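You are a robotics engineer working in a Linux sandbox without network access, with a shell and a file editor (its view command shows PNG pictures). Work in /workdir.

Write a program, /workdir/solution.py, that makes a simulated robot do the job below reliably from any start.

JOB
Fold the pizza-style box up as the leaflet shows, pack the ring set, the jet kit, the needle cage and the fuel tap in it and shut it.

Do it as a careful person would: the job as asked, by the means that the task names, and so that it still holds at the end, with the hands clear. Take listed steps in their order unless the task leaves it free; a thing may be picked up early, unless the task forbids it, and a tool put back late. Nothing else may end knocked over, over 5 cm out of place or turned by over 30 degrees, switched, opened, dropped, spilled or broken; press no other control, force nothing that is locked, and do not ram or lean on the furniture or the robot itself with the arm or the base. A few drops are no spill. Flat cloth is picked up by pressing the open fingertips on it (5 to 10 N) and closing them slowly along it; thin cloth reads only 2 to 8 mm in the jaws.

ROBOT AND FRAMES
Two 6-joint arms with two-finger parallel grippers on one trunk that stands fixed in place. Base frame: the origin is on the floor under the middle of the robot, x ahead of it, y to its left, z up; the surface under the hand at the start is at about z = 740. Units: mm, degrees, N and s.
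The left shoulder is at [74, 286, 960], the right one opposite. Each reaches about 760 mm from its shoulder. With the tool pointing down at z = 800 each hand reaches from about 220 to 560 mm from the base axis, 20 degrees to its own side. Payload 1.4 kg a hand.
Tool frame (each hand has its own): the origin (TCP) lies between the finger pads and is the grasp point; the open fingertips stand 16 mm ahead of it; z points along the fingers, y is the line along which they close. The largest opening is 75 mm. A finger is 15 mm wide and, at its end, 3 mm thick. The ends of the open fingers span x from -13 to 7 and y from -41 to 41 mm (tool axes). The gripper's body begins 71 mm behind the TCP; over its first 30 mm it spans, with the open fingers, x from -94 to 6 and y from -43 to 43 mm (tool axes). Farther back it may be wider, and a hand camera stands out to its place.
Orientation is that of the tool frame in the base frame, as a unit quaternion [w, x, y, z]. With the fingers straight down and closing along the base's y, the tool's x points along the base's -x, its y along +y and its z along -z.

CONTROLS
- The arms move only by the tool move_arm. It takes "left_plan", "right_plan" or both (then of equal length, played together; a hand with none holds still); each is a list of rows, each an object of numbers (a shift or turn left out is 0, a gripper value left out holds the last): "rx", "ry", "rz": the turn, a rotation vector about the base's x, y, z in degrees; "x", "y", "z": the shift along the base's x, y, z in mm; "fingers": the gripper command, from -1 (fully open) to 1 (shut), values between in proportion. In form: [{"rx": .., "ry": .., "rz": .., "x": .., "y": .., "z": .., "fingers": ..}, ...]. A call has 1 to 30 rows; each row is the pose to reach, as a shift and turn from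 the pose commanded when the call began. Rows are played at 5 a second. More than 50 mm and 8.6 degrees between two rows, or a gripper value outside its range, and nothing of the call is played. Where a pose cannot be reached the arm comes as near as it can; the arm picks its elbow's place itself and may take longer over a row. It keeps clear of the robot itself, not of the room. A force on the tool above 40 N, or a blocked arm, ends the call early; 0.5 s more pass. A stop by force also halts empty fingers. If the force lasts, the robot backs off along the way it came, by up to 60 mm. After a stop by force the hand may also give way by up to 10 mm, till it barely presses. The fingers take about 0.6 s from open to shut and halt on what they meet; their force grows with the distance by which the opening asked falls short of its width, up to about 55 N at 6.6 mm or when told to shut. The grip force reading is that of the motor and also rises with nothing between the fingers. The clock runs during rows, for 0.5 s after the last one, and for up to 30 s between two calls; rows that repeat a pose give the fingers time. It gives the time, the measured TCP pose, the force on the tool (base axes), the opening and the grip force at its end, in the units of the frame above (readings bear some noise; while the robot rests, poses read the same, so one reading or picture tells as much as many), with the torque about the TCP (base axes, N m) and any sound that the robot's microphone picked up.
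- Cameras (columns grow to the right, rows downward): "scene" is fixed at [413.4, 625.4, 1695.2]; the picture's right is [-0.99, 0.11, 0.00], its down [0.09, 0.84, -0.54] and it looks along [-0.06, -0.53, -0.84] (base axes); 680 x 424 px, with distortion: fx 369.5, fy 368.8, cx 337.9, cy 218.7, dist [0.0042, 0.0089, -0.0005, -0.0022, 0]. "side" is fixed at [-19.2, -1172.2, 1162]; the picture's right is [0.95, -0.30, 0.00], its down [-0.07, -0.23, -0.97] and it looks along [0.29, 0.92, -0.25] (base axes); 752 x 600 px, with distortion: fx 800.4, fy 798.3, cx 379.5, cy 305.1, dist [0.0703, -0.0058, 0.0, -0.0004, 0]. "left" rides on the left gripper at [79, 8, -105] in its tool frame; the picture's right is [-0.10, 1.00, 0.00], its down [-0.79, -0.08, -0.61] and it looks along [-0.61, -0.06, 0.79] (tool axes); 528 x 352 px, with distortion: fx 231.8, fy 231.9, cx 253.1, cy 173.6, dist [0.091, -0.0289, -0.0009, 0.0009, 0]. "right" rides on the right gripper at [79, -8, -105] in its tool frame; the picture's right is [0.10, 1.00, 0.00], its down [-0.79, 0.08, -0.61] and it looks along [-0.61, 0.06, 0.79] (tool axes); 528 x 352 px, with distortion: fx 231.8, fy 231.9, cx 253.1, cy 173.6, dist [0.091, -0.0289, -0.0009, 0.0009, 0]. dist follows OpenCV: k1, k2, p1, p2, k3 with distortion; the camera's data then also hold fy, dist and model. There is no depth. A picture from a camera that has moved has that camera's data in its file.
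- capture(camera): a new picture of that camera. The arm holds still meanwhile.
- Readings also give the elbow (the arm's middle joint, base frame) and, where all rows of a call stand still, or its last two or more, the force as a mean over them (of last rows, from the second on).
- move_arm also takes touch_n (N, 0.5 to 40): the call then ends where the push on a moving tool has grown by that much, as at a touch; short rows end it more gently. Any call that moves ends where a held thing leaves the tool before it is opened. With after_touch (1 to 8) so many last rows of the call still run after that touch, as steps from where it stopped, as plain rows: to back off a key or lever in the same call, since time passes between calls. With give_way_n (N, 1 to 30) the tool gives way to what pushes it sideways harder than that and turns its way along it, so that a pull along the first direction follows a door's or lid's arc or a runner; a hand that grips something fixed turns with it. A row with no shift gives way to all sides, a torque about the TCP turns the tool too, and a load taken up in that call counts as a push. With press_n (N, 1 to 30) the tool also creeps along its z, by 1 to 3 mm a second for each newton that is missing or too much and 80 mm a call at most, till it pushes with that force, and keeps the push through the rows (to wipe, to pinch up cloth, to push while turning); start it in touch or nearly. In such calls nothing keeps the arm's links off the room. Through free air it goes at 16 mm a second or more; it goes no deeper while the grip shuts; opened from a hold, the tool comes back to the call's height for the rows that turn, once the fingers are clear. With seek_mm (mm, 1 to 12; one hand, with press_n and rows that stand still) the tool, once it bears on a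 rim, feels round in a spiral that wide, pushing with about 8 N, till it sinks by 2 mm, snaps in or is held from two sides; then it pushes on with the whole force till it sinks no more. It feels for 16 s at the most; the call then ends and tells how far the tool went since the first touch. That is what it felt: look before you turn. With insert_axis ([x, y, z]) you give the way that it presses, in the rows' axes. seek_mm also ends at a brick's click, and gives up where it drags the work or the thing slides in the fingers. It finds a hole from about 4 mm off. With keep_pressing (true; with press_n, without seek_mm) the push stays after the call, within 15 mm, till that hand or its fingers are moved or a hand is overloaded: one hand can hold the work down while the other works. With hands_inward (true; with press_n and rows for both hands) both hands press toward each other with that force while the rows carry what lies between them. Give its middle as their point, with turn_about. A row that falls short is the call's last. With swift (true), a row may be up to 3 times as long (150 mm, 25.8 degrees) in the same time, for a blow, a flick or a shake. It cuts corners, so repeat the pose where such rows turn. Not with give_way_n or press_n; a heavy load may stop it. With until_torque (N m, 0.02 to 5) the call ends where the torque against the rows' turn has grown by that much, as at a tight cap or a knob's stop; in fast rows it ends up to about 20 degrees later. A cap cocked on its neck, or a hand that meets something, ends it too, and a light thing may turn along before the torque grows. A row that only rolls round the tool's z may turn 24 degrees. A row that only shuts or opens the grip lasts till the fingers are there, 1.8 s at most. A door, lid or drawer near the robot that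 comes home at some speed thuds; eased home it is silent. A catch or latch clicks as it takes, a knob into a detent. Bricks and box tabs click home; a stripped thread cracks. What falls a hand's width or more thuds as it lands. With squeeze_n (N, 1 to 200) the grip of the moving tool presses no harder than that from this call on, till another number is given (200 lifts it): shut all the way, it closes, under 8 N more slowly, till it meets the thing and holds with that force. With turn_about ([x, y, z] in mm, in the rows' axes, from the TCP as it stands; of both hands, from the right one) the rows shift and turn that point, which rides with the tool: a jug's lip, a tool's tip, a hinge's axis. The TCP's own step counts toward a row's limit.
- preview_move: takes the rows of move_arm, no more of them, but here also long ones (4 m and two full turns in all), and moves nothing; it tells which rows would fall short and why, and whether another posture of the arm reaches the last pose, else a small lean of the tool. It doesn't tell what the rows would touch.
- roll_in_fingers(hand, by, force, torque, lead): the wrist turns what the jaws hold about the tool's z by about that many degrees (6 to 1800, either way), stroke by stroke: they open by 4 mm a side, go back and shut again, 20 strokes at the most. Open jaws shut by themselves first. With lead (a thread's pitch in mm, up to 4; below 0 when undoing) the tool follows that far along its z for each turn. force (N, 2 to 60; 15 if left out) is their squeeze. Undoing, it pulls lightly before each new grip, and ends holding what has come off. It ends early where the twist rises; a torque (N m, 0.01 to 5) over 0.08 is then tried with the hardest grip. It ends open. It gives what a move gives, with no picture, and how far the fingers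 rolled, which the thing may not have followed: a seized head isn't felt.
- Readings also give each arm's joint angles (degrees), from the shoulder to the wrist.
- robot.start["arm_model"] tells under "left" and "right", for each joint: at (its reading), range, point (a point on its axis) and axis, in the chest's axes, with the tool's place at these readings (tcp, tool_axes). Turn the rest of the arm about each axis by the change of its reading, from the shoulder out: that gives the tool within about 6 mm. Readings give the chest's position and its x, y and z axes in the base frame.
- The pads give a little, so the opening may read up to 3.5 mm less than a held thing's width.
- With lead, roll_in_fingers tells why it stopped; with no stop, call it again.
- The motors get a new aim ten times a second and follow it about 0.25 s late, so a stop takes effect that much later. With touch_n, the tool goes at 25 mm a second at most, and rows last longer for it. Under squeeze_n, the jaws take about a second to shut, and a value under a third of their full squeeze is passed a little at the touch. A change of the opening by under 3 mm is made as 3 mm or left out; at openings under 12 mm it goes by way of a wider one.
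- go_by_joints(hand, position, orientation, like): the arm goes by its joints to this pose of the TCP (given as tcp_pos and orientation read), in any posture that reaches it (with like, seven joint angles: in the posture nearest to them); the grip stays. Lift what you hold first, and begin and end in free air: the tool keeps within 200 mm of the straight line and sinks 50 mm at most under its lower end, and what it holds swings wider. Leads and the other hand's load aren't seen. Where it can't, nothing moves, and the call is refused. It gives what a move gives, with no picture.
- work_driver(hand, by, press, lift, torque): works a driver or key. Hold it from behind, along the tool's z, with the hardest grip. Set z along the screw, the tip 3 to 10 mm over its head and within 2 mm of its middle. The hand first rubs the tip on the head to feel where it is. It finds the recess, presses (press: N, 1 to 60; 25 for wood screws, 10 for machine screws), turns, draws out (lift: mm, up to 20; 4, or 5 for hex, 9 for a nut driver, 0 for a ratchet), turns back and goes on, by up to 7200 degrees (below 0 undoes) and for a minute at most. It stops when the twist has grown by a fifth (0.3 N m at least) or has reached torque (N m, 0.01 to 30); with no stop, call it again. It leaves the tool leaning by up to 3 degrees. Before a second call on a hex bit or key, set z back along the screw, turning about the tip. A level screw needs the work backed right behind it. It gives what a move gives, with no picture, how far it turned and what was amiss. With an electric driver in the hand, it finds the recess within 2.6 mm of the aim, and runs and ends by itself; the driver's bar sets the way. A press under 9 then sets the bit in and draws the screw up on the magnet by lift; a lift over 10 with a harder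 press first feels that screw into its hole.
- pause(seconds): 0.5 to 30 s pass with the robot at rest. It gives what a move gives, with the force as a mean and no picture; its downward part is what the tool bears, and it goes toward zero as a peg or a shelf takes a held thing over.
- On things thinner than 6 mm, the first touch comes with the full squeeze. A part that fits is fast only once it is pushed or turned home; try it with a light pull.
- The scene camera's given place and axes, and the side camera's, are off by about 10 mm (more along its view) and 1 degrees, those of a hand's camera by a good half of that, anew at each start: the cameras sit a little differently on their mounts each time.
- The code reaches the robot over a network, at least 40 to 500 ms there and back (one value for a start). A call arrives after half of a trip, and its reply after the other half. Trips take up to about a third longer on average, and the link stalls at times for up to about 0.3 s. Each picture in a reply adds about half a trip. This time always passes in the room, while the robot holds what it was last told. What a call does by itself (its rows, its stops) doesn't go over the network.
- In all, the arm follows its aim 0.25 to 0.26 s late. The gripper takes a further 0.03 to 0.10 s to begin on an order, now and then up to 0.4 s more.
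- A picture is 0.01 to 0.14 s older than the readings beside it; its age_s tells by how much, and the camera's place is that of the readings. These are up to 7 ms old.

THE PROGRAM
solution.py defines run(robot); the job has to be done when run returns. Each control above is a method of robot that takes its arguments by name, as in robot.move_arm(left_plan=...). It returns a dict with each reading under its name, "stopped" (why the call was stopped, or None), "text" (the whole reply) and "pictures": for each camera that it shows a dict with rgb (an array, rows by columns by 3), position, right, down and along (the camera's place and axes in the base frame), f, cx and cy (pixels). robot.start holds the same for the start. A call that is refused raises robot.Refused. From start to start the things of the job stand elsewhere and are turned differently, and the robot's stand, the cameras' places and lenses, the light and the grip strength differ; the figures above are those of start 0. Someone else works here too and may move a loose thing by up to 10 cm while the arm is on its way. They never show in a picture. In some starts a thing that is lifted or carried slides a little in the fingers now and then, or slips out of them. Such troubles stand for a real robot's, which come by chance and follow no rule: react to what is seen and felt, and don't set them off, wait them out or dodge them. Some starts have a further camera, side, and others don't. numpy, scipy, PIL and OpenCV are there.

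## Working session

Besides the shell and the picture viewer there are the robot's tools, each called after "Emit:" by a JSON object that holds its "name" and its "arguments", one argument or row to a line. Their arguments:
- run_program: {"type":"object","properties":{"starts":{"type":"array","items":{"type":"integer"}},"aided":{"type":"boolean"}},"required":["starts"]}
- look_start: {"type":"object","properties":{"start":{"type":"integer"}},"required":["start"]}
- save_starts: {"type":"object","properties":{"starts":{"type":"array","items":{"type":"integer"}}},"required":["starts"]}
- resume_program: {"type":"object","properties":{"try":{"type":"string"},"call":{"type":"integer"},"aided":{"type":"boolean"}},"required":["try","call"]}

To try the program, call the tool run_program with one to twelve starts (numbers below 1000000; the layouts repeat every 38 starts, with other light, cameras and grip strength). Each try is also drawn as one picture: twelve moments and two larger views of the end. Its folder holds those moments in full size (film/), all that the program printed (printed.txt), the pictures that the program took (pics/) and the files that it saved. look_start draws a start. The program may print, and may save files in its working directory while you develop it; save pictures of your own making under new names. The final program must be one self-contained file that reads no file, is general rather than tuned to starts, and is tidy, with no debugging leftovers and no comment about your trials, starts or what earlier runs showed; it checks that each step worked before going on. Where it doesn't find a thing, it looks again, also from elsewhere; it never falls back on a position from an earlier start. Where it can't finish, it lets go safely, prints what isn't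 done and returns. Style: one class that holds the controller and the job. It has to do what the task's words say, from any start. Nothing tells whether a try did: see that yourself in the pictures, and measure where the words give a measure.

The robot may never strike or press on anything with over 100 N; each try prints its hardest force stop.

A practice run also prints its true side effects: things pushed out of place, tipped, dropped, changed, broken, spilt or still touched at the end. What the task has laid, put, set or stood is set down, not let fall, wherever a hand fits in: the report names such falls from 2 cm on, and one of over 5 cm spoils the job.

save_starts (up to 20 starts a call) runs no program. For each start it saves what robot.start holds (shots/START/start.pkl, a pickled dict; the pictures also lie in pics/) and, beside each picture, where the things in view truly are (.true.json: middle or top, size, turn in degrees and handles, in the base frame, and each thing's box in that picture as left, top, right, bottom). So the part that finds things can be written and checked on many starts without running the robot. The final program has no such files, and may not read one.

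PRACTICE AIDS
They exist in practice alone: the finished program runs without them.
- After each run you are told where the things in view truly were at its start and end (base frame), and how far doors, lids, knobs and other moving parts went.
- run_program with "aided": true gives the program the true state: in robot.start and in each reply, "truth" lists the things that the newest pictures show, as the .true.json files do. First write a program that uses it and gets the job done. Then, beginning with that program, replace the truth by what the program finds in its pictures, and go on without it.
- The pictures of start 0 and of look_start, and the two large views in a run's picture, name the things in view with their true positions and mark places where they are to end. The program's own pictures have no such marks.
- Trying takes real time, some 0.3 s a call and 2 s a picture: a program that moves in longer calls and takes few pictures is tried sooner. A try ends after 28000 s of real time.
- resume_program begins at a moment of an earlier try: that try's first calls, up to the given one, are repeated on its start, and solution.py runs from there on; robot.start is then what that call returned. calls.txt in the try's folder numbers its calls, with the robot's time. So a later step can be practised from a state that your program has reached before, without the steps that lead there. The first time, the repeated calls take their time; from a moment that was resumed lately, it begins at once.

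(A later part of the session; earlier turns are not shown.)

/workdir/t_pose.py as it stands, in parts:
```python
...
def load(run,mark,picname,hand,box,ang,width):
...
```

Emit:
{"name": "run_program", "arguments": {
  "starts": [38,39,40,42,45,46,48,50,53,56,62,68],
  "aided": true
}}

```text
start 38: the program ran to its end; ended at 8 s after 6 calls; force stops 0; side effects: none; picture: runs/062_start38/film.png
truly, at the start (base frame, mm): pizza-style box middle [382.0, 156.0, 741.0], turned 14.0 degrees; ring set middle [478.0, -282.0, 749.0], turned 56.0 degrees; pizza-style box inside top [382.0, 158.0, 743.0], turned 14.0 degrees; jet kit middle [285.0, -356.0, 750.0], turned 175.0 degrees; needle cage middle [336.0, -114.0, 750.0], turned -149.0 degrees; fuel tap middle [522.0, -169.0, 750.0], turned 100.0 degrees; pizza-style box left side middle [274.0, 129.0, 741.0], turned to 0.0 degrees (shut 90.0, open 0.0); pizza-style box left front ear middle [303.0, 15.0, 741.0], turned to -0.0 degrees (shut 90.0, open 0.0); pizza-style box front wall middle [410.0, 43.0, 741.0], turned to -0.0 degrees (shut 90.0, open 0.0); pizza-style box wall top middle [417.0, 16.0, 741.0], turned to -0.0 degrees (shut 90.0, open 0.0); pizza-style box left back ear middle [246.0, 241.0, 741.0], turned to 0.0 degrees (shut 90.0, open 0.0); pizza-style box inner wall middle [424.0, -10.0, 741.0], turned to 0.0 degrees (shut 90.0, open 0.0); pizza-style box back wall middle [354.0, 269.0, 741.0], turned to -0.0 degrees (shut 90.0, open 0.0); pizza-style box right side middle [490.0, 183.0, 741.0], turned to 0.0 degrees (shut 90.0, open 0.0); pizza-style box right front ear middle [518.0, 69.0, 741.0], turned to -0.0 degrees (shut 90.0, open 0.0); pizza-style box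 right back ear middle [461.0, 295.0, 741.0], turned to 0.0 degrees (shut 90.0, open 0.0)
truly, at the end (base frame, mm): pizza-style box middle [382.0, 156.0, 741.0], turned 14.0 degrees; ring set middle [478.0, -282.0, 749.0], turned 56.0 degrees; pizza-style box inside top [382.0, 158.0, 743.0], turned 14.0 degrees; jet kit middle [285.0, -356.0, 750.0], turned 175.0 degrees; needle cage middle [336.0, -114.0, 750.0], turned -149.0 degrees; fuel tap middle [522.0, -169.0, 750.0], turned 100.0 degrees; pizza-style box front wall middle [410.0, 43.0, 741.0], turned to -0.0 degrees (shut 90.0, open 0.0); pizza-style box wall top middle [417.0, 16.0, 741.0], turned to -0.0 degrees (shut 90.0, open 0.0); pizza-style box right side middle [490.0, 183.0, 741.0], turned to 0.0 degrees (shut 90.0, open 0.0); pizza-style box left side middle [274.0, 129.0, 741.0], turned to 0.0 degrees (shut 90.0, open 0.0); pizza-style box right front ear middle [518.0, 69.0, 741.0], turned to -0.0 degrees (shut 90.0, open 0.0); pizza-style box inner wall middle [424.0, -10.0, 741.0], turned to 0.0 degrees (shut 90.0, open 0.0); pizza-style box left front ear middle [303.0, 15.0, 741.0], turned to -0.0 degrees (shut 90.0, open 0.0); pizza-style box back wall middle [354.0, 269.0, 741.0], turned to -0.0 degrees (shut 90.0, open 0.0); pizza-style box right back ear middle [461.0, 295.0, 741.0], turned to 0.0 degrees (shut 90.0, open 0.0); pizza-style box left back ear middle [246.0, 241.0, 741.0], turned to 0.0 degrees (shut 90.0, open 0.0)
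truly, parts that move: pizza-style box left side turns from 90 (shut) to 0 (open) degrees: 0 at the start, 0 to 0 on the way, 0 at the end; pizza-style box left front ear turns from 90 (shut) to 0 (open) degrees: -0 at the start, -0 to -0 on the way, -0 at the end; pizza-style box front wall turns from 90 (shut) to 0 (open) degrees: -0 at the start, -0 to -0 on the way, -0 at the end; pizza-style box wall top turns from 90 (shut) to 0 (open) degrees: -0 at the start, -0 to -0 on the way, -0 at the end; pizza-style box left back ear turns from 90 (shut) to 0 (open) degrees: 0 at the start, 0 to 0 on the way, 0 at the end; pizza-style box inner wall turns from 90 (shut) to 0 (open) degrees: 0 at the start, 0 to 0 on the way, 0 at the end; pizza-style box back wall turns from 90 (shut) to 0 (open) degrees: -0 at the start, -0 to -0 on the way, -0 at the end; pizza-style box right side turns from 90 (shut) to 0 (open) degrees: 0 at the start, 0 to 0 on the way, 0 at the end

start 39: the program ran to its end; ended at 4 s after 6 calls; force stops 0; side effects: none; picture: runs/062_start39/film.png
truly, at the start (base frame, mm): pizza-style box middle [498.0, 191.0, 741.0], turned 9.0 degrees; ring set middle [649.0, -201.0, 749.0], turned -97.0 degrees; pizza-style box inside top [498.0, 193.0, 743.0], turned 9.0 degrees; jet kit middle [582.0, -59.0, 750.0], turned -147.0 degrees; needle cage middle [517.0, -203.0, 750.0], turned -4.0 degrees; fuel tap middle [492.0, -397.0, 750.0], turned -176.0 degrees; pizza-style box left side middle [388.0, 173.0, 741.0], turned to 0.0 degrees (shut 90.0, open 0.0); pizza-style box left front ear middle [407.0, 57.0, 741.0], turned to -0.0 degrees (shut 90.0, open 0.0); pizza-style box left back ear middle [370.0, 287.0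, 741.0], turned to 0.0 degrees (shut 90.0, open 0.0); pizza-style box front wall middle [517.0, 76.0, 741.0], turned to -0.0 degrees (shut 90.0, open 0.0); pizza-style box wall top middle [521.0, 49.0, 741.0], turned to -0.0 degrees (shut 90.0, open 0.0); pizza-style box back wall middle [480.0, 306.0, 741.0], turned to -0.0 degrees (shut 90.0, open 0.0); pizza-style box inner wall middle [526.0, 21.0, 741.0], turned to 0.0 degrees (shut 90.0, open 0.0); pizza-style box left lid wing middle [361.0, 402.0, 741.0], turned to 0.0 degrees (shut 90.0, open 0.0); pizza-style box right side middle [608.0, 209.0, 741.0], turned to 0.0 degrees (shut 90.0, open 0.0); pizza-style box lid middle [462.0, 415.0, 741.0], turned to 0.0 degrees (shut 90.0, open 0.0)
truly, at the end (base frame, mm): pizza-style box middle [498.0, 191.0, 741.0], turned 9.0 degrees; ring set middle [649.0, -201.0, 749.0], turned -97.0 degrees; pizza-style box inside top [498.0, 193.0, 743.0], turned 9.0 degrees; jet kit middle [582.0, -59.0, 750.0], turned -147.0 degrees; needle cage middle [517.0, -203.0, 750.0], turned -4.0 degrees; fuel tap middle [492.0, -397.0, 750.0], turned -176.0 degrees; pizza-style box left side middle [388.0, 173.0, 741.0], turned to 0.0 degrees (shut 90.0, open 0.0); pizza-style box left front ear middle [407.0, 57.0, 741.0], turned to -0.0 degrees (shut 90.0, open 0.0); pizza-style box front wall middle [517.0, 76.0, 741.0], turned to -0.0 degrees (shut 90.0, open 0.0); pizza-style box wall top middle [521.0, 49.0, 741.0], turned to -0.0 degrees (shut 90.0, open 0.0); pizza-style box inner wall middle [526.0, 21.0, 741.0], turned to 0.0 degrees (shut 90.0, open 0.0); pizza-style box left back ear middle [370.0, 287.0, 741.0], turned to 0.0 degrees (shut 90.0, open 0.0); pizza-style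 box back wall middle [480.0, 306.0, 741.0], turned to -0.0 degrees (shut 90.0, open 0.0); pizza-style box right side middle [608.0, 209.0, 741.0], turned to 0.0 degrees (shut 90.0, open 0.0); pizza-style box right front ear middle [627.0, 93.0, 741.0], turned to -0.0 degrees (shut 90.0, open 0.0); pizza-style box right back ear middle [589.0, 323.0, 741.0], turned to 0.0 degrees (shut 90.0, open 0.0)
truly, parts that move: pizza-style box left side turns from 90 (shut) to 0 (open) degrees: 0 at the start, 0 to 0 on the way, 0 at the end; pizza-style box left front ear turns from 90 (shut) to 0 (open) degrees: -0 at the start, -0 to -0 on the way, -0 at the end; pizza-style box left back ear turns from 90 (shut) to 0 (open) degrees: 0 at the start, 0 to 0 on the way, 0 at the end; pizza-style box front wall turns from 90 (shut) to 0 (open) degrees: -0 at the start, -0 to -0 on the way, -0 at the end; pizza-style box wall top turns from 90 (shut) to 0 (open) degrees: -0 at the start, -0 to -0 on the way, -0 at the end; pizza-style box back wall turns from 90 (shut) to 0 (open) degrees: -0 at the start, -0 to -0 on the way, -0 at the end; pizza-style box inner wall turns from 90 (shut) to 0 (open) degrees: 0 at the start, 0 to 0 on the way, 0 at the end; pizza-style box left lid wing turns from 90 (shut) to 0 (open) degrees: 0 at the start, 0 to 0 on the way, 0 at the end

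start 40: the program ran to its end; ended at 5 s after 6 calls; force stops 0; side effects: none; picture: runs/062_start40/film.png
truly, at the start (base frame, mm): pizza-style box middle [451.0, 95.0, 741.0], turned -21.0 degrees; ring set middle [455.0, -300.0, 749.0], turned -6.0 degrees; pizza-style box inside top [451.0, 97.0, 743.0], turned -21.0 degrees; jet kit middle [373.0, -216.0, 750.0], turned -78.0 degrees; needle cage middle [653.0, -106.0, 750.0], turned -114.0 degrees; fuel tap middle [577.0, -380.0, 750.0], turned -29.0 degrees; pizza-style box left front ear middle [305.0, 26.0, 741.0], turned to -0.0 degrees (shut 90.0, open 0.0); pizza-style box left side middle [347.0, 135.0, 741.0], turned to 0.0 degrees (shut 90.0, open 0.0); pizza-style box front wall middle [408.0, -13.0, 741.0], turned to -0.0 degrees (shut 90.0, open 0.0); pizza-style box inner wall middle [388.0, -65.0, 741.0], turned to 0.0 degrees (shut 90.0, open 0.0); pizza-style box wall top middle [398.0, -39.0, 741.0], turned to -0.0 degrees (shut 90.0, open 0.0); pizza-style box left back ear middle [389.0, 243.0, 741.0], turned to 0.0 degrees (shut 90.0, open 0.0); pizza-style box right front ear middle [511.0, -55.0, 741.0], turned to -0.0 degrees (shut 90.0, open 0.0); pizza-style box back wall middle [493.0, 203.0, 741.0], turned to -0.0 degrees (shut 90.0, open 0.0); pizza-style box right side middle [554.0, 55.0, 741.0], turned to 0.0 degrees (shut 90.0, open 0.0); pizza-style box right back ear middle [596.0, 162.0, 741.0], turned to 0.0 degrees (shut 90.0, open 0.0)
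truly, at the end (base frame, mm): pizza-style box middle [451.0, 95.0, 741.0], turned -21.0 degrees; ring set middle [455.0, -300.0, 749.0], turned -6.0 degrees; pizza-style box inside top [451.0, 97.0, 743.0], turned -21.0 degrees; jet kit middle [373.0, -216.0, 750.0], turned -78.0 degrees; needle cage middle [653.0, -106.0, 750.0], turned -114.0 degrees; fuel tap middle [577.0, -380.0, 750.0], turned -29.0 degrees; pizza-style box left side middle [347.0, 135.0, 741.0], turned to 0.0 degrees (shut 90.0, open 0.0); pizza-style box left back ear middle [389.0, 243.0, 741.0], turned to 0.0 degrees (shut 90.0, open 0.0); pizza-style box back wall middle [493.0, 203.0, 741.0], turned to -0.0 degrees (shut 90.0, open 0.0); pizza-style box front wall middle [408.0, -13.0, 741.0], turned to -0.0 degrees (shut 90.0, open 0.0); pizza-style box left front ear middle [305.0, 26.0, 741.0], turned to -0.0 degrees (shut 90.0, open 0.0); pizza-style box inner wall middle [388.0, -65.0, 741.0], turned to 0.0 degrees (shut 90.0, open 0.0); pizza-style box wall top middle [398.0, -39.0, 741.0], turned to -0.0 degrees (shut 90.0, open 0.0); pizza-style box right side middle [554.0, 55.0, 741.0], turned to 0.0 degrees (shut 90.0, open 0.0); pizza-style box right front ear middle [511.0, -55.0, 741.0], turned to -0.0 degrees (shut 90.0, open 0.0); pizza-style box right back ear middle [596.0, 162.0, 741.0], turned to 0.0 degrees (shut 90.0, open 0.0)
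truly, parts that move: pizza-style box left front ear turns from 90 (shut) to 0 (open) degrees: -0 at the start, -0 to -0 on the way, -0 at the end; pizza-style box left side turns from 90 (shut) to 0 (open) degrees: 0 at the start, 0 to 0 on the way, 0 at the end; pizza-style box front wall turns from 90 (shut) to 0 (open) degrees: -0 at the start, -0 to -0 on the way, -0 at the end; pizza-style box inner wall turns from 90 (shut) to 0 (open) degrees: 0 at the start, 0 to 0 on the way, 0 at the end; pizza-style box wall top turns from 90 (shut) to 0 (open) degrees: -0 at the start, -0 to -0 on the way, -0 at the end; pizza-style box left back ear turns from 90 (shut) to 0 (open) degrees: 0 at the start, 0 to 0 on the way, 0 at the end; pizza-style box right front ear turns from 90 (shut) to 0 (open) degrees: -0 at the start, -0 to -0 on the way, -0 at the end; pizza-style box back wall turns from 90 (shut) to 0 (open) degrees: -0 at the start, -0 to -0 on the way, -0 at the end

start 42: the program ran to its end; ended at 5 s after 6 calls; force stops 0; side effects: none; picture: runs/062_start42/film.png
truly, at the start (base frame, mm): pizza-style box middle [392.0, 143.0, 741.0], turned 14.0 degrees; ring set middle [315.0, -281.0, 749.0], turned 124.0 degrees; pizza-style box inside top [392.0, 145.0, 743.0], turned 14.0 degrees; jet kit middle [278.0, -382.0, 750.0], turned 86.0 degrees; needle cage middle [257.0, -86.0, 750.0], turned 60.0 degrees; fuel tap middle [525.0, -219.0, 750.0], turned -157.0 degrees; pizza-style box left side middle [284.0, 117.0, 741.0], turned to 0.0 degrees (shut 90.0, open 0.0); pizza-style box left front ear middle [312.0, 2.0, 741.0], turned to -0.0 degrees (shut 90.0, open 0.0); pizza-style box front wall middle [420.0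, 30.0, 741.0], turned to -0.0 degrees (shut 90.0, open 0.0); pizza-style box wall top middle [426.0, 3.0, 741.0], turned to -0.0 degrees (shut 90.0, open 0.0); pizza-style box inner wall middle [433.0, -24.0, 741.0], turned to 0.0 degrees (shut 90.0, open 0.0); pizza-style box left back ear middle [257.0, 229.0, 741.0], turned to 0.0 degrees (shut 90.0, open 0.0); pizza-style box back wall middle [364.0, 256.0, 741.0], turned to -0.0 degrees (shut 90.0, open 0.0); pizza-style box right side middle [500.0, 169.0, 741.0], turned to 0.0 degrees (shut 90.0, open 0.0); pizza-style box right front ear middle [528.0, 55.0, 741.0], turned to -0.0 degrees (shut 90.0, open 0.0); pizza-style box right back ear middle [472.0, 282.0, 741.0], turned to 0.0 degrees (shut 90.0, open 0.0)
truly, at the end (base frame, mm): pizza-style box middle [392.0, 143.0, 741.0], turned 14.0 degrees; ring set middle [315.0, -281.0, 749.0], turned 124.0 degrees; pizza-style box inside top [392.0, 145.0, 743.0], turned 14.0 degrees; jet kit middle [278.0, -382.0, 750.0], turned 86.0 degrees; needle cage middle [257.0, -86.0, 750.0], turned 60.0 degrees; fuel tap middle [525.0, -219.0, 750.0], turned -157.0 degrees; pizza-style box front wall middle [420.0, 30.0, 741.0], turned to -0.0 degrees (shut 90.0, open 0.0); pizza-style box right side middle [500.0, 169.0, 741.0], turned to 0.0 degrees (shut 90.0, open 0.0); pizza-style box left side middle [284.0, 117.0, 741.0], turned to 0.0 degrees (shut 90.0, open 0.0); pizza-style box wall top middle [426.0, 3.0, 741.0], turned to -0.0 degrees (shut 90.0, open 0.0); pizza-style box back wall middle [364.0, 256.0, 741.0], turned to -0.0 degrees (shut 90.0, open 0.0); pizza-style box right front ear middle [528.0, 55.0, 741.0], turned to -0.0 degrees (shut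 90.0, open 0.0); pizza-style box left front ear middle [312.0, 2.0, 741.0], turned to -0.0 degrees (shut 90.0, open 0.0); pizza-style box inner wall middle [433.0, -24.0, 741.0], turned to 0.0 degrees (shut 90.0, open 0.0); pizza-style box right back ear middle [472.0, 282.0, 741.0], turned to 0.0 degrees (shut 90.0, open 0.0); pizza-style box left back ear middle [257.0, 229.0, 741.0], turned to 0.0 degrees (shut 90.0, open 0.0)
truly, parts that move: pizza-style box left side turns from 90 (shut) to 0 (open) degrees: 0 at the start, 0 to 0 on the way, 0 at the end; pizza-style box left front ear turns from 90 (shut) to 0 (open) degrees: -0 at the start, -0 to -0 on the way, -0 at the end; pizza-style box front wall turns from 90 (shut) to 0 (open) degrees: -0 at the start, -0 to -0 on the way, -0 at the end; pizza-style box wall top turns from 90 (shut) to 0 (open) degrees: -0 at the start, -0 to -0 on the way, -0 at the end; pizza-style box inner wall turns from 90 (shut) to 0 (open) degrees: 0 at the start, 0 to 0 on the way, 0 at the end; pizza-style box left back ear turns from 90 (shut) to 0 (open) degrees: 0 at the start, 0 to 0 on the way, 0 at the end; pizza-style box back wall turns from 90 (shut) to 0 (open) degrees: -0 at the start, -0 to -0 on the way, -0 at the end; pizza-style box right side turns from 90 (shut) to 0 (open) degrees: 0 at the start, 0 to 0 on the way, 0 at the end

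start 45: the program ran to its end; ended at 6 s after 6 calls; force stops 0; side effects: none; picture: runs/062_start45/film.png
truly, at the start (base frame, mm): pizza-style box middle [380.0, 66.0, 741.0], turned 10.0 degrees; ring set middle [274.0, -379.0, 749.0], turned 7.0 degrees; pizza-style box inside top [379.0, 67.0, 743.0], turned 10.0 degrees; jet kit middle [302.0, -273.0, 750.0], turned 102.0 degrees; needle cage middle [389.0, -245.0, 750.0], turned -100.0 degrees; fuel tap middle [463.0, -367.0, 750.0], turned -101.0 degrees; pizza-style box left front ear middle [289.0, -69.0, 741.0], turned to -0.0 degrees (shut 90.0, open 0.0); pizza-style box left side middle [270.0, 47.0, 741.0], turned to 0.0 degrees (shut 90.0, open 0.0); pizza-style box front wall middle [399.0, -49.0, 741.0], turned to -0.0 degrees (shut 90.0, open 0.0); pizza-style box wall top middle [403.0, -77.0, 741.0], turned to -0.0 degrees (shut 90.0, open 0.0); pizza-style box inner wall middle [408.0, -104.0, 741.0], turned to 0.0 degrees (shut 90.0, open 0.0); pizza-style box left back ear middle [251.0, 161.0, 741.0], turned to 0.0 degrees (shut 90.0, open 0.0); pizza-style box back wall middle [360.0, 180.0, 741.0], turned to -0.0 degrees (shut 90.0, open 0.0); pizza-style box right front ear middle [508.0, -32.0, 741.0], turned to -0.0 degrees (shut 90.0, open 0.0); pizza-style box right side middle [489.0, 84.0, 741.0], turned to 0.0 degrees (shut 90.0, open 0.0); pizza-style box right back ear middle [470.0, 198.0, 741.0], turned to 0.0 degrees (shut 90.0, open 0.0)
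truly, at the end (base frame, mm): pizza-style box middle [380.0, 66.0, 741.0], turned 10.0 degrees; ring set middle [274.0, -379.0, 749.0], turned 7.0 degrees; pizza-style box inside top [379.0, 67.0, 743.0], turned 10.0 degrees; jet kit middle [302.0, -273.0, 750.0], turned 102.0 degrees; needle cage middle [389.0, -245.0, 750.0], turned -100.0 degrees; fuel tap middle [463.0, -367.0, 750.0], turned -101.0 degrees; pizza-style box back wall middle [360.0, 180.0, 741.0], turned to -0.0 degrees (shut 90.0, open 0.0); pizza-style box inner wall middle [408.0, -104.0, 741.0], turned to 0.0 degrees (shut 90.0, open 0.0); pizza-style box right side middle [489.0, 84.0, 741.0], turned to 0.0 degrees (shut 90.0, open 0.0); pizza-style box right back ear middle [470.0, 198.0, 741.0], turned to 0.0 degrees (shut 90.0, open 0.0); pizza-style box wall top middle [403.0, -77.0, 741.0], turned to -0.0 degrees (shut 90.0, open 0.0); pizza-style box left side middle [270.0, 47.0, 741.0], turned to 0.0 degrees (shut 90.0, open 0.0); pizza-style box left back ear middle [251.0, 161.0, 741.0], turned to 0.0 degrees (shut 90.0, open 0.0); pizza-style box front wall middle [399.0, -49.0, 741.0], turned to -0.0 degrees (shut 90.0, open 0.0); pizza-style box lid middle [342.0, 290.0, 741.0], turned to 0.0 degrees (shut 90.0, open 0.0); pizza-style box right front ear middle [508.0, -32.0, 741.0], turned to -0.0 degrees (shut 90.0, open 0.0)
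truly, parts that move: pizza-style box left front ear turns from 90 (shut) to 0 (open) degrees: -0 at the start, -0 to -0 on the way, -0 at the end; pizza-style box left side turns from 90 (shut) to 0 (open) degrees: 0 at the start, 0 to 0 on the way, 0 at the end; pizza-style box front wall turns from 90 (shut) to 0 (open) degrees: -0 at the start, -0 to -0 on the way, -0 at the end; pizza-style box wall top turns from 90 (shut) to 0 (open) degrees: -0 at the start, -0 to -0 on the way, -0 at the end; pizza-style box inner wall turns from 90 (shut) to 0 (open) degrees: 0 at the start, 0 to 0 on the way, 0 at the end; pizza-style box left back ear turns from 90 (shut) to 0 (open) degrees: 0 at the start, 0 to 0 on the way, 0 at the end; pizza-style box back wall turns from 90 (shut) to 0 (open) degrees: -0 at the start, -0 to -0 on the way, -0 at the end; pizza-style box right front ear turns from 90 (shut) to 0 (open) degrees: -0 at the start, -0 to -0 on the way, -0 at the end

start 46: the program ran to its end; ended at 6 s after 6 calls; force stops 0; side effects: none; picture: runs/062_start46/film.png
truly, at the start (base frame, mm): pizza-style box middle [395.0, 116.0, 741.0], turned -2.0 degrees; ring set middle [276.0, -140.0, 749.0], turned -170.0 degrees; pizza-style box inside top [395.0, 117.0, 743.0], turned -2.0 degrees; jet kit middle [330.0, -260.0, 750.0], turned 124.0 degrees; needle cage middle [209.0, -1.0, 750.0], turned 137.0 degrees; fuel tap middle [428.0, -189.0, 750.0], turned -165.0 degrees; pizza-style box left side middle [284.0, 120.0, 741.0], turned to 0.0 degrees (shut 90.0, open 0.0); pizza-style box left front ear middle [280.0, 2.0, 741.0], turned to -0.0 degrees (shut 90.0, open 0.0); pizza-style box front wall middle [391.0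, -1.0, 741.0], turned to -0.0 degrees (shut 90.0, open 0.0); pizza-style box wall top middle [390.0, -28.0, 741.0], turned to -0.0 degrees (shut 90.0, open 0.0); pizza-style box left back ear middle [288.0, 235.0, 741.0], turned to 0.0 degrees (shut 90.0, open 0.0); pizza-style box back wall middle [399.0, 232.0, 741.0], turned to -0.0 degrees (shut 90.0, open 0.0); pizza-style box inner wall middle [389.0, -56.0, 741.0], turned to 0.0 degrees (shut 90.0, open 0.0); pizza-style box right side middle [506.0, 112.0, 741.0], turned to 0.0 degrees (shut 90.0, open 0.0); pizza-style box right front ear middle [502.0, -6.0, 741.0], turned to -0.0 degrees (shut 90.0, open 0.0); pizza-style box right back ear middle [510.0, 227.0, 741.0], turned to 0.0 degrees (shut 90.0, open 0.0)
truly, at the end (base frame, mm): pizza-style box middle [395.0, 116.0, 741.0], turned -2.0 degrees; ring set middle [276.0, -140.0, 749.0], turned -170.0 degrees; pizza-style box inside top [395.0, 117.0, 743.0], turned -2.0 degrees; jet kit middle [330.0, -260.0, 750.0], turned 124.0 degrees; needle cage middle [209.0, -1.0, 750.0], turned 137.0 degrees; fuel tap middle [428.0, -189.0, 750.0], turned -165.0 degrees; pizza-style box right side middle [506.0, 112.0, 741.0], turned to 0.0 degrees (shut 90.0, open 0.0); pizza-style box left side middle [284.0, 120.0, 741.0], turned to 0.0 degrees (shut 90.0, open 0.0); pizza-style box back wall middle [399.0, 232.0, 741.0], turned to -0.0 degrees (shut 90.0, open 0.0); pizza-style box front wall middle [391.0, -1.0, 741.0], turned to -0.0 degrees (shut 90.0, open 0.0); pizza-style box wall top middle [390.0, -28.0, 741.0], turned to -0.0 degrees (shut 90.0, open 0.0); pizza-style box inner wall middle [389.0, -56.0, 741.0], turned to 0.0 degrees (shut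 90.0, open 0.0); pizza-style box right back ear middle [510.0, 227.0, 741.0], turned to 0.0 degrees (shut 90.0, open 0.0); pizza-style box left back ear middle [288.0, 235.0, 741.0], turned to 0.0 degrees (shut 90.0, open 0.0); pizza-style box right front ear middle [502.0, -6.0, 741.0], turned to -0.0 degrees (shut 90.0, open 0.0); pizza-style box left front ear middle [280.0, 2.0, 741.0], turned to -0.0 degrees (shut 90.0, open 0.0)
truly, parts that move: pizza-style box left side turns from 90 (shut) to 0 (open) degrees: 0 at the start, 0 to 0 on the way, 0 at the end; pizza-style box left front ear turns from 90 (shut) to 0 (open) degrees: -0 at the start, -0 to -0 on the way, -0 at the end; pizza-style box front wall turns from 90 (shut) to 0 (open) degrees: -0 at the start, -0 to -0 on the way, -0 at the end; pizza-style box wall top turns from 90 (shut) to 0 (open) degrees: -0 at the start, -0 to -0 on the way, -0 at the end; pizza-style box left back ear turns from 90 (shut) to 0 (open) degrees: 0 at the start, 0 to 0 on the way, 0 at the end; pizza-style box back wall turns from 90 (shut) to 0 (open) degrees: -0 at the start, -0 to -0 on the way, -0 at the end; pizza-style box inner wall turns from 90 (shut) to 0 (open) degrees: 0 at the start, 0 to 0 on the way, 0 at the end; pizza-style box right side turns from 90 (shut) to 0 (open) degrees: 0 at the start, 0 to 0 on the way, 0 at the end

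start 48: the program ran to its end; ended at 6 s after 6 calls; force stops 0; side effects: none; picture: runs/062_start48/film.png
truly, at the start (base frame, mm): pizza-style box middle [413.0, 180.0, 741.0], turned 17.0 degrees; ring set middle [240.0, 0.0, 749.0], turned 167.0 degrees; pizza-style box inside top [412.0, 181.0, 743.0], turned 17.0 degrees; jet kit middle [347.0, -179.0, 750.0], turned -165.0 degrees; needle cage middle [428.0, -259.0, 750.0], turned -121.0 degrees; fuel tap middle [352.0, -63.0, 750.0], turned 169.0 degrees; pizza-style box left side middle [306.0, 147.0, 741.0], turned to 0.0 degrees (shut 90.0, open 0.0); pizza-style box back wall middle [378.0, 291.0, 741.0], turned to -0.0 degrees (shut 90.0, open 0.0); pizza-style box left back ear middle [272.0, 257.0, 741.0], turned to 0.0 degrees (shut 90.0, open 0.0); pizza-style box front wall middle [447.0, 69.0, 741.0], turned to -0.0 degrees (shut 90.0, open 0.0); pizza-style box left front ear middle [341.0, 35.0, 741.0], turned to -0.0 degrees (shut 90.0, open 0.0); pizza-style box wall top middle [455.0, 42.0, 741.0], turned to -0.0 degrees (shut 90.0, open 0.0); pizza-style box right side middle [519.0, 213.0, 741.0], turned to 0.0 degrees (shut 90.0, open 0.0); pizza-style box inner wall middle [464.0, 16.0, 741.0], turned to 0.0 degrees (shut 90.0, open 0.0); pizza-style box right back ear middle [484.0, 323.0, 741.0], turned to 0.0 degrees (shut 90.0, open 0.0); pizza-style box right front ear middle [553.0, 100.0, 741.0], turned to -0.0 degrees (shut 90.0, open 0.0)
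truly, at the end (base frame, mm): pizza-style box middle [413.0, 180.0, 741.0], turned 17.0 degrees; ring set middle [240.0, 0.0, 749.0], turned 167.0 degrees; pizza-style box inside top [412.0, 181.0, 743.0], turned 17.0 degrees; jet kit middle [347.0, -179.0, 750.0], turned -165.0 degrees; needle cage middle [428.0, -259.0, 750.0], turned -121.0 degrees; fuel tap middle [352.0, -63.0, 750.0], turned 169.0 degrees; pizza-style box front wall middle [447.0, 69.0, 741.0], turned to -0.0 degrees (shut 90.0, open 0.0); pizza-style box left side middle [306.0, 147.0, 741.0], turned to 0.0 degrees (shut 90.0, open 0.0); pizza-style box wall top middle [455.0, 42.0, 741.0], turned to -0.0 degrees (shut 90.0, open 0.0); pizza-style box left front ear middle [341.0, 35.0, 741.0], turned to -0.0 degrees (shut 90.0, open 0.0); pizza-style box inner wall middle [464.0, 16.0, 741.0], turned to 0.0 degrees (shut 90.0, open 0.0); pizza-style box right side middle [519.0, 213.0, 741.0], turned to 0.0 degrees (shut 90.0, open 0.0); pizza-style box right front ear middle [553.0, 100.0, 741.0], turned to -0.0 degrees (shut 90.0, open 0.0); pizza-style box back wall middle [378.0, 291.0, 741.0], turned to -0.0 degrees (shut 90.0, open 0.0); pizza-style box left back ear middle [272.0, 257.0, 741.0], turned to 0.0 degrees (shut 90.0, open 0.0); pizza-style box right back ear middle [484.0, 323.0, 741.0], turned to 0.0 degrees (shut 90.0, open 0.0)
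truly, parts that move: pizza-style box left side turns from 90 (shut) to 0 (open) degrees: 0 at the start, 0 to 0 on the way, 0 at the end; pizza-style box back wall turns from 90 (shut) to 0 (open) degrees: -0 at the start, -0 to -0 on the way, -0 at the end; pizza-style box left back ear turns from 90 (shut) to 0 (open) degrees: 0 at the start, 0 to 0 on the way, 0 at the end; pizza-style box front wall turns from 90 (shut) to 0 (open) degrees: -0 at the start, -0 to -0 on the way, -0 at the end; pizza-style box left front ear turns from 90 (shut) to 0 (open) degrees: -0 at the start, -0 to -0 on the way, -0 at the end; pizza-style box wall top turns from 90 (shut) to 0 (open) degrees: -0 at the start, -0 to -0 on the way, -0 at the end; pizza-style box right side turns from 90 (shut) to 0 (open) degrees: 0 at the start, 0 to 0 on the way, 0 at the end; pizza-style box inner wall turns from 90 (shut) to 0 (open) degrees: 0 at the start, 0 to 0 on the way, 0 at the end

start 50: the program ran to its end; ended at 5 s after 6 calls; force stops 0; side effects: none; picture: runs/062_start50/film.png
truly, at the start (base frame, mm): pizza-style box middle [408.0, 90.0, 741.0], turned -20.0 degrees; ring set middle [275.0, -259.0, 749.0], turned -60.0 degrees; pizza-style box inside top [409.0, 91.0, 743.0], turned -20.0 degrees; jet kit middle [475.0, -277.0, 750.0], turned 69.0 degrees; needle cage middle [561.0, -107.0, 750.0], turned -135.0 degrees; fuel tap middle [369.0, -255.0, 750.0], turned -61.0 degrees; pizza-style box left front ear middle [264.0, 18.0, 741.0], turned to -0.0 degrees (shut 90.0, open 0.0); pizza-style box left side middle [304.0, 128.0, 741.0], turned to 0.0 degrees (shut 90.0, open 0.0); pizza-style box front wall middle [368.0, -20.0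, 741.0], turned to -0.0 degrees (shut 90.0, open 0.0); pizza-style box wall top middle [359.0, -46.0, 741.0], turned to -0.0 degrees (shut 90.0, open 0.0); pizza-style box inner wall middle [349.0, -71.0, 741.0], turned to 0.0 degrees (shut 90.0, open 0.0); pizza-style box left back ear middle [344.0, 236.0, 741.0], turned to 0.0 degrees (shut 90.0, open 0.0); pizza-style box right front ear middle [472.0, -59.0, 741.0], turned to -0.0 degrees (shut 90.0, open 0.0); pizza-style box back wall middle [448.0, 199.0, 741.0], turned to -0.0 degrees (shut 90.0, open 0.0); pizza-style box right side middle [513.0, 51.0, 741.0], turned to 0.0 degrees (shut 90.0, open 0.0); pizza-style box right back ear middle [552.0, 160.0, 741.0], turned to 0.0 degrees (shut 90.0, open 0.0)
truly, at the end (base frame, mm): pizza-style box middle [408.0, 90.0, 741.0], turned -20.0 degrees; ring set middle [275.0, -259.0, 749.0], turned -60.0 degrees; pizza-style box inside top [409.0, 91.0, 743.0], turned -20.0 degrees; jet kit middle [475.0, -277.0, 750.0], turned 69.0 degrees; needle cage middle [561.0, -107.0, 750.0], turned -135.0 degrees; fuel tap middle [369.0, -255.0, 750.0], turned -61.0 degrees; pizza-style box back wall middle [448.0, 199.0, 741.0], turned to -0.0 degrees (shut 90.0, open 0.0); pizza-style box left side middle [304.0, 128.0, 741.0], turned to 0.0 degrees (shut 90.0, open 0.0); pizza-style box left back ear middle [344.0, 236.0, 741.0], turned to 0.0 degrees (shut 90.0, open 0.0); pizza-style box right side middle [513.0, 51.0, 741.0], turned to 0.0 degrees (shut 90.0, open 0.0); pizza-style box front wall middle [368.0, -20.0, 741.0], turned to -0.0 degrees (shut 90.0, open 0.0); pizza-style box right back ear middle [552.0, 160.0, 741.0], turned to 0.0 degrees (shut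 90.0, open 0.0); pizza-style box inner wall middle [349.0, -71.0, 741.0], turned to 0.0 degrees (shut 90.0, open 0.0); pizza-style box right front ear middle [472.0, -59.0, 741.0], turned to -0.0 degrees (shut 90.0, open 0.0); pizza-style box left front ear middle [264.0, 18.0, 741.0], turned to -0.0 degrees (shut 90.0, open 0.0); pizza-style box wall top middle [359.0, -46.0, 741.0], turned to -0.0 degrees (shut 90.0, open 0.0)
truly, parts that move: pizza-style box left front ear turns from 90 (shut) to 0 (open) degrees: -0 at the start, -0 to -0 on the way, -0 at the end; pizza-style box left side turns from 90 (shut) to 0 (open) degrees: 0 at the start, 0 to 0 on the way, 0 at the end; pizza-style box front wall turns from 90 (shut) to 0 (open) degrees: -0 at the start, -0 to -0 on the way, -0 at the end; pizza-style box wall top turns from 90 (shut) to 0 (open) degrees: -0 at the start, -0 to -0 on the way, -0 at the end; pizza-style box inner wall turns from 90 (shut) to 0 (open) degrees: 0 at the start, 0 to 0 on the way, 0 at the end; pizza-style box left back ear turns from 90 (shut) to 0 (open) degrees: 0 at the start, 0 to 0 on the way, 0 at the end; pizza-style box right front ear turns from 90 (shut) to 0 (open) degrees: -0 at the start, -0 to -0 on the way, -0 at the end; pizza-style box back wall turns from 90 (shut) to 0 (open) degrees: -0 at the start, -0 to -0 on the way, -0 at the end

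start 53: the program ran to its end; ended at 9 s after 6 calls; force stops 0; side effects: none; picture: runs/062_start53/film.png
truly, at the start (base frame, mm): pizza-style box middle [545.0, 153.0, 741.0], turned 25.0 degrees; ring set middle [615.0, -118.0, 749.0], turned -4.0 degrees; pizza-style box inside top [544.0, 154.0, 743.0], turned 25.0 degrees; jet kit middle [454.0, -241.0, 750.0], turned -73.0 degrees; needle cage middle [433.0, -134.0, 750.0], turned 39.0 degrees; fuel tap middle [559.0, -221.0, 750.0], turned -25.0 degrees; pizza-style box left back ear middle [395.0, 210.0, 741.0], turned to 0.0 degrees (shut 90.0, open 0.0); pizza-style box left side middle [445.0, 105.0, 741.0], turned to 0.0 degrees (shut 90.0, open 0.0); pizza-style box left lid wing middle [355.0, 318.0, 741.0], turned to 0.0 degrees (shut 90.0, open 0.0); pizza-style box back wall middle [495.0, 258.0, 741.0], turned to -0.0 degrees (shut 90.0, open 0.0); pizza-style box lid middle [448.0, 358.0, 741.0], turned to -0.0 degrees (shut 90.0, open 0.0); pizza-style box left front ear middle [495.0, -1.0, 741.0], turned to -0.0 degrees (shut 90.0, open 0.0); pizza-style box front wall middle [595.0, 48.0, 741.0], turned to -0.0 degrees (shut 90.0, open 0.0); pizza-style box right back ear middle [596.0, 305.0, 741.0], turned to 0.0 degrees (shut 90.0, open 0.0); pizza-style box lid flap middle [402.0, 454.0, 741.0], turned to 0.0 degrees (shut 90.0, open 0.0); pizza-style box right side middle [646.0, 200.0, 741.0], turned to 0.0 degrees (shut 90.0, open 0.0)
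truly, at the end (base frame, mm): pizza-style box middle [545.0, 153.0, 741.0], turned 25.0 degrees; ring set middle [615.0, -118.0, 749.0], turned -4.0 degrees; pizza-style box inside top [544.0, 154.0, 743.0], turned 25.0 degrees; jet kit middle [454.0, -241.0, 750.0], turned -73.0 degrees; needle cage middle [433.0, -134.0, 750.0], turned 39.0 degrees; fuel tap middle [559.0, -221.0, 750.0], turned -25.0 degrees; pizza-style box left side middle [445.0, 105.0, 741.0], turned to 0.0 degrees (shut 90.0, open 0.0); pizza-style box left back ear middle [395.0, 210.0, 741.0], turned to 0.0 degrees (shut 90.0, open 0.0); pizza-style box back wall middle [495.0, 258.0, 741.0], turned to -0.0 degrees (shut 90.0, open 0.0); pizza-style box left front ear middle [495.0, -1.0, 741.0], turned to -0.0 degrees (shut 90.0, open 0.0); pizza-style box left lid wing middle [355.0, 318.0, 741.0], turned to 0.0 degrees (shut 90.0, open 0.0); pizza-style box front wall middle [595.0, 48.0, 741.0], turned to -0.0 degrees (shut 90.0, open 0.0); pizza-style box lid middle [448.0, 358.0, 741.0], turned to -0.0 degrees (shut 90.0, open 0.0); pizza-style box wall top middle [607.0, 22.0, 741.0], turned to -0.0 degrees (shut 90.0, open 0.0); pizza-style box right side middle [646.0, 200.0, 741.0], turned to 0.0 degrees (shut 90.0, open 0.0); pizza-style box inner wall middle [619.0, -2.0, 741.0], turned to 0.0 degrees (shut 90.0, open 0.0)
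truly, parts that move: pizza-style box left back ear turns from 90 (shut) to 0 (open) degrees: 0 at the start, 0 to 0 on the way, 0 at the end; pizza-style box left side turns from 90 (shut) to 0 (open) degrees: 0 at the start, 0 to 0 on the way, 0 at the end; pizza-style box left lid wing turns from 90 (shut) to 0 (open) degrees: 0 at the start, 0 to 0 on the way, 0 at the end; pizza-style box back wall turns from 90 (shut) to 0 (open) degrees: -0 at the start, -0 to -0 on the way, -0 at the end; pizza-style box lid turns from 90 (shut) to 0 (open) degrees: -0 at the start, -0 to -0 on the way, -0 at the end; pizza-style box left front ear turns from 90 (shut) to 0 (open) degrees: -0 at the start, -0 to -0 on the way, -0 at the end; pizza-style box front wall turns from 90 (shut) to 0 (open) degrees: -0 at the start, -0 to -0 on the way, -0 at the end; pizza-style box right back ear turns from 90 (shut) to 0 (open) degrees: 0 at the start, 0 to 0 on the way, 0 at the end

start 56: the program ran to its end; ended at 6 s after 6 calls; force stops 0; side effects: none; picture: runs/062_start56/film.png
truly, at the start (base frame, mm): pizza-style box middle [388.0, 170.0, 741.0], turned -5.0 degrees; ring set middle [293.0, -86.0, 749.0], turned 9.0 degrees; pizza-style box inside top [388.0, 171.0, 743.0], turned -5.0 degrees; jet kit middle [458.0, -331.0, 750.0], turned -95.0 degrees; needle cage middle [497.0, -252.0, 750.0], turned 159.0 degrees; fuel tap middle [385.0, -175.0, 750.0], turned 54.0 degrees; pizza-style box left front ear middle [267.0, 62.0, 741.0], turned to -0.0 degrees (shut 90.0, open 0.0); pizza-style box front wall middle [378.0, 54.0, 741.0], turned to -0.0 degrees (shut 90.0, open 0.0); pizza-style box wall top middle [375.0, 26.0,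 741.0], turned to -0.0 degrees (shut 90.0, open 0.0); pizza-style box left side middle [277.0, 179.0, 741.0], turned to 0.0 degrees (shut 90.0, open 0.0); pizza-style box inner wall middle [373.0, -1.0, 741.0], turned to 0.0 degrees (shut 90.0, open 0.0); pizza-style box right front ear middle [488.0, 43.0, 741.0], turned to -0.0 degrees (shut 90.0, open 0.0); pizza-style box left back ear middle [287.0, 294.0, 741.0], turned to 0.0 degrees (shut 90.0, open 0.0); pizza-style box right side middle [498.0, 160.0, 741.0], turned to 0.0 degrees (shut 90.0, open 0.0); pizza-style box back wall middle [398.0, 285.0, 741.0], turned to -0.0 degrees (shut 90.0, open 0.0); pizza-style box right back ear middle [508.0, 275.0, 741.0], turned to 0.0 degrees (shut 90.0, open 0.0)
truly, at the end (base frame, mm): pizza-style box middle [388.0, 170.0, 741.0], turned -5.0 degrees; ring set middle [293.0, -86.0, 749.0], turned 9.0 degrees; pizza-style box inside top [388.0, 171.0, 743.0], turned -5.0 degrees; jet kit middle [458.0, -331.0, 750.0], turned -95.0 degrees; needle cage middle [497.0, -252.0, 750.0], turned 159.0 degrees; fuel tap middle [385.0, -175.0, 750.0], turned 54.0 degrees; pizza-style box front wall middle [378.0, 54.0, 741.0], turned to -0.0 degrees (shut 90.0, open 0.0); pizza-style box wall top middle [375.0, 26.0, 741.0], turned to -0.0 degrees (shut 90.0, open 0.0); pizza-style box right side middle [498.0, 160.0, 741.0], turned to 0.0 degrees (shut 90.0, open 0.0); pizza-style box right front ear middle [488.0, 43.0, 741.0], turned to -0.0 degrees (shut 90.0, open 0.0); pizza-style box inner wall middle [373.0, -1.0, 741.0], turned to 0.0 degrees (shut 90.0, open 0.0); pizza-style box left side middle [277.0, 179.0, 741.0], turned to 0.0 degrees (shut 90.0, open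 0.0); pizza-style box left front ear middle [267.0, 62.0, 741.0], turned to -0.0 degrees (shut 90.0, open 0.0); pizza-style box back wall middle [398.0, 285.0, 741.0], turned to -0.0 degrees (shut 90.0, open 0.0); pizza-style box right back ear middle [508.0, 275.0, 741.0], turned to 0.0 degrees (shut 90.0, open 0.0); pizza-style box left back ear middle [287.0, 294.0, 741.0], turned to 0.0 degrees (shut 90.0, open 0.0)
truly, parts that move: pizza-style box left front ear turns from 90 (shut) to 0 (open) degrees: -0 at the start, -0 to -0 on the way, -0 at the end; pizza-style box front wall turns from 90 (shut) to 0 (open) degrees: -0 at the start, -0 to -0 on the way, -0 at the end; pizza-style box wall top turns from 90 (shut) to 0 (open) degrees: -0 at the start, -0 to -0 on the way, -0 at the end; pizza-style box left side turns from 90 (shut) to 0 (open) degrees: 0 at the start, 0 to 0 on the way, 0 at the end; pizza-style box inner wall turns from 90 (shut) to 0 (open) degrees: 0 at the start, 0 to 0 on the way, 0 at the end; pizza-style box right front ear turns from 90 (shut) to 0 (open) degrees: -0 at the start, -0 to -0 on the way, -0 at the end; pizza-style box left back ear turns from 90 (shut) to 0 (open) degrees: 0 at the start, 0 to 0 on the way, 0 at the end; pizza-style box right side turns from 90 (shut) to 0 (open) degrees: 0 at the start, 0 to 0 on the way, 0 at the end

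start 62: the program ran to its end; ended at 5 s after 6 calls; force stops 0; side effects: none; picture: runs/062_start62/film.png
truly, at the start (base frame, mm): pizza-style box middle [320.0, 168.0, 741.0], turned -1.0 degrees; ring set middle [318.0, -157.0, 749.0], turned 147.0 degrees; pizza-style box inside top [320.0, 170.0, 743.0], turned -1.0 degrees; jet kit middle [442.0, -137.0, 750.0], turned -17.0 degrees; needle cage middle [480.0, -52.0, 750.0], turned -112.0 degrees; fuel tap middle [471.0, -254.0, 750.0], turned -25.0 degrees; pizza-style box front wall middle [318.0, 52.0, 741.0], turned to -0.0 degrees (shut 90.0, open 0.0); pizza-style box left front ear middle [207.0, 52.0, 741.0], turned to -0.0 degrees (shut 90.0, open 0.0); pizza-style box wall top middle [318.0, 24.0, 741.0], turned to -0.0 degrees (shut 90.0, open 0.0); pizza-style box inner wall middle [318.0, -3.0, 741.0], turned to 0.0 degrees (shut 90.0, open 0.0); pizza-style box left side middle [208.0, 170.0, 741.0], turned to 0.0 degrees (shut 90.0, open 0.0); pizza-style box right front ear middle [429.0, 50.0, 741.0], turned to -0.0 degrees (shut 90.0, open 0.0); pizza-style box right side middle [431.0, 167.0, 741.0], turned to 0.0 degrees (shut 90.0, open 0.0); pizza-style box left back ear middle [210.0, 285.0, 741.0], turned to 0.0 degrees (shut 90.0, open 0.0); pizza-style box back wall middle [321.0, 285.0, 741.0], turned to -0.0 degrees (shut 90.0, open 0.0); pizza-style box right back ear middle [432.0, 283.0, 741.0], turned to 0.0 degrees (shut 90.0, open 0.0)
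truly, at the end (base frame, mm): pizza-style box middle [320.0, 168.0, 741.0], turned -1.0 degrees; ring set middle [318.0, -157.0, 749.0], turned 147.0 degrees; pizza-style box inside top [320.0, 170.0, 743.0], turned -1.0 degrees; jet kit middle [442.0, -137.0, 750.0], turned -17.0 degrees; needle cage middle [480.0, -52.0, 750.0], turned -112.0 degrees; fuel tap middle [471.0, -254.0, 750.0], turned -25.0 degrees; pizza-style box right side middle [431.0, 167.0, 741.0], turned to 0.0 degrees (shut 90.0, open 0.0); pizza-style box right front ear middle [429.0, 50.0, 741.0], turned to -0.0 degrees (shut 90.0, open 0.0); pizza-style box front wall middle [318.0, 52.0, 741.0], turned to -0.0 degrees (shut 90.0, open 0.0); pizza-style box wall top middle [318.0, 24.0, 741.0], turned to -0.0 degrees (shut 90.0, open 0.0); pizza-style box inner wall middle [318.0, -3.0, 741.0], turned to 0.0 degrees (shut 90.0, open 0.0); pizza-style box right back ear middle [432.0, 283.0, 741.0], turned to 0.0 degrees (shut 90.0, open 0.0); pizza-style box back wall middle [321.0, 285.0, 741.0], turned to -0.0 degrees (shut 90.0, open 0.0); pizza-style box left side middle [208.0, 170.0, 741.0], turned to 0.0 degrees (shut 90.0, open 0.0); pizza-style box left front ear middle [207.0, 52.0, 741.0], turned to -0.0 degrees (shut 90.0, open 0.0); pizza-style box left back ear middle [210.0, 285.0, 741.0], turned to 0.0 degrees (shut 90.0, open 0.0)
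truly, parts that move: pizza-style box front wall turns from 90 (shut) to 0 (open) degrees: -0 at the start, -0 to -0 on the way, -0 at the end; pizza-style box left front ear turns from 90 (shut) to 0 (open) degrees: -0 at the start, -0 to -0 on the way, -0 at the end; pizza-style box wall top turns from 90 (shut) to 0 (open) degrees: -0 at the start, -0 to -0 on the way, -0 at the end; pizza-style box inner wall turns from 90 (shut) to 0 (open) degrees: 0 at the start, 0 to 0 on the way, 0 at the end; pizza-style box left side turns from 90 (shut) to 0 (open) degrees: 0 at the start, 0 to 0 on the way, 0 at the end; pizza-style box right front ear turns from 90 (shut) to 0 (open) degrees: -0 at the start, -0 to -0 on the way, -0 at the end; pizza-style box right side turns from 90 (shut) to 0 (open) degrees: 0 at the start, 0 to 0 on the way, 0 at the end; pizza-style box left back ear turns from 90 (shut) to 0 (open) degrees: 0 at the start, 0 to 0 on the way, 0 at the end

start 68: the program ran to its end; ended at 5 s after 6 calls; force stops 0; side effects: none; picture: runs/062_start68/film.png
truly, at the start (base frame, mm): pizza-style box middle [430.0, 302.0, 741.0], turned -38.0 degrees; ring set middle [414.0, -66.0, 749.0], turned 65.0 degrees; pizza-style box inside top [432.0, 303.0, 743.0], turned -38.0 degrees; jet kit middle [441.0, -193.0, 750.0], turned -136.0 degrees; needle cage middle [506.0, -18.0, 750.0], turned 1.0 degrees; fuel tap middle [252.0, -172.0, 750.0], turned -22.0 degrees; pizza-style box front wall middle [360.0, 210.0, 741.0], turned to -0.0 degrees (shut 90.0, open 0.0); pizza-style box wall top middle [343.0, 188.0, 741.0], turned to -0.0 degrees (shut 90.0, open 0.0); pizza-style box inner wall middle [326.0, 166.0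, 741.0], turned to 0.0 degrees (shut 90.0, open 0.0); pizza-style box left front ear middle [271.0, 276.0, 741.0], turned to -0.0 degrees (shut 90.0, open 0.0); pizza-style box right front ear middle [447.0, 141.0, 741.0], turned to -0.0 degrees (shut 90.0, open 0.0); pizza-style box left side middle [342.0, 370.0, 741.0], turned to 0.0 degrees (shut 90.0, open 0.0); pizza-style box right side middle [519.0, 234.0, 741.0], turned to 0.0 degrees (shut 90.0, open 0.0); pizza-style box back wall middle [501.0, 394.0, 741.0], turned to -0.0 degrees (shut 90.0, open 0.0); pizza-style box left back ear middle [413.0, 461.0, 741.0], turned to 0.0 degrees (shut 90.0, open 0.0); pizza-style box right back ear middle [589.0, 326.0, 741.0], turned to 0.0 degrees (shut 90.0, open 0.0)
truly, at the end (base frame, mm): pizza-style box middle [430.0, 302.0, 741.0], turned -38.0 degrees; ring set middle [414.0, -66.0, 749.0], turned 65.0 degrees; pizza-style box inside top [432.0, 303.0, 743.0], turned -38.0 degrees; jet kit middle [441.0, -193.0, 750.0], turned -136.0 degrees; needle cage middle [506.0, -18.0, 750.0], turned 1.0 degrees; fuel tap middle [252.0, -172.0, 750.0], turned -22.0 degrees; pizza-style box right front ear middle [447.0, 141.0, 741.0], turned to -0.0 degrees (shut 90.0, open 0.0); pizza-style box wall top middle [343.0, 188.0, 741.0], turned to -0.0 degrees (shut 90.0, open 0.0); pizza-style box inner wall middle [326.0, 166.0, 741.0], turned to 0.0 degrees (shut 90.0, open 0.0); pizza-style box front wall middle [360.0, 210.0, 741.0], turned to -0.0 degrees (shut 90.0, open 0.0); pizza-style box right side middle [519.0, 234.0, 741.0], turned to 0.0 degrees (shut 90.0, open 0.0); pizza-style box left front ear middle [271.0, 276.0, 741.0], turned to -0.0 degrees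 (shut 90.0, open 0.0); pizza-style box left side middle [342.0, 370.0, 741.0], turned to 0.0 degrees (shut 90.0, open 0.0); pizza-style box right back ear middle [589.0, 326.0, 741.0], turned to 0.0 degrees (shut 90.0, open 0.0); pizza-style box back wall middle [501.0, 394.0, 741.0], turned to -0.0 degrees (shut 90.0, open 0.0); leaflet middle [763.0, 197.0, 873.0], turned -89.0 degrees
truly, parts that move: pizza-style box front wall turns from 90 (shut) to 0 (open) degrees: -0 at the start, -0 to -0 on the way, -0 at the end; pizza-style box wall top turns from 90 (shut) to 0 (open) degrees: -0 at the start, -0 to -0 on the way, -0 at the end; pizza-style box inner wall turns from 90 (shut) to 0 (open) degrees: 0 at the start, 0 to 0 on the way, 0 at the end; pizza-style box left front ear turns from 90 (shut) to 0 (open) degrees: -0 at the start, -0 to -0 on the way, -0 at the end; pizza-style box right front ear turns from 90 (shut) to 0 (open) degrees: -0 at the start, -0 to -0 on the way, -0 at the end; pizza-style box left side turns from 90 (shut) to 0 (open) degrees: 0 at the start, 0 to 0 on the way, 0 at the end; pizza-style box right side turns from 90 (shut) to 0 (open) degrees: 0 at the start, 0 to 0 on the way, 0 at the end; pizza-style box back wall turns from 90 (shut) to 0 (open) degrees: -0 at the start, -0 to -0 on the way, -0 at the end
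```

```bash
cd /workdir; python3 - <<'E'
from dev import *
import glob
rows=[]
for n in (38,39,50,53):
    S=pickle.load(open(f'runs/062_start{n}/survey.pkl','rb'))
    rows.append(np.hstack([d['pic']['rgb'] for d in S]))
cv2.imwrite('v/m.png',cv2.resize(np.vstack(rows)[...,::-1],None,fx=.9,fy=.9,interpolation=cv2.INTER_AREA))
E
```

```text
(no output)
```

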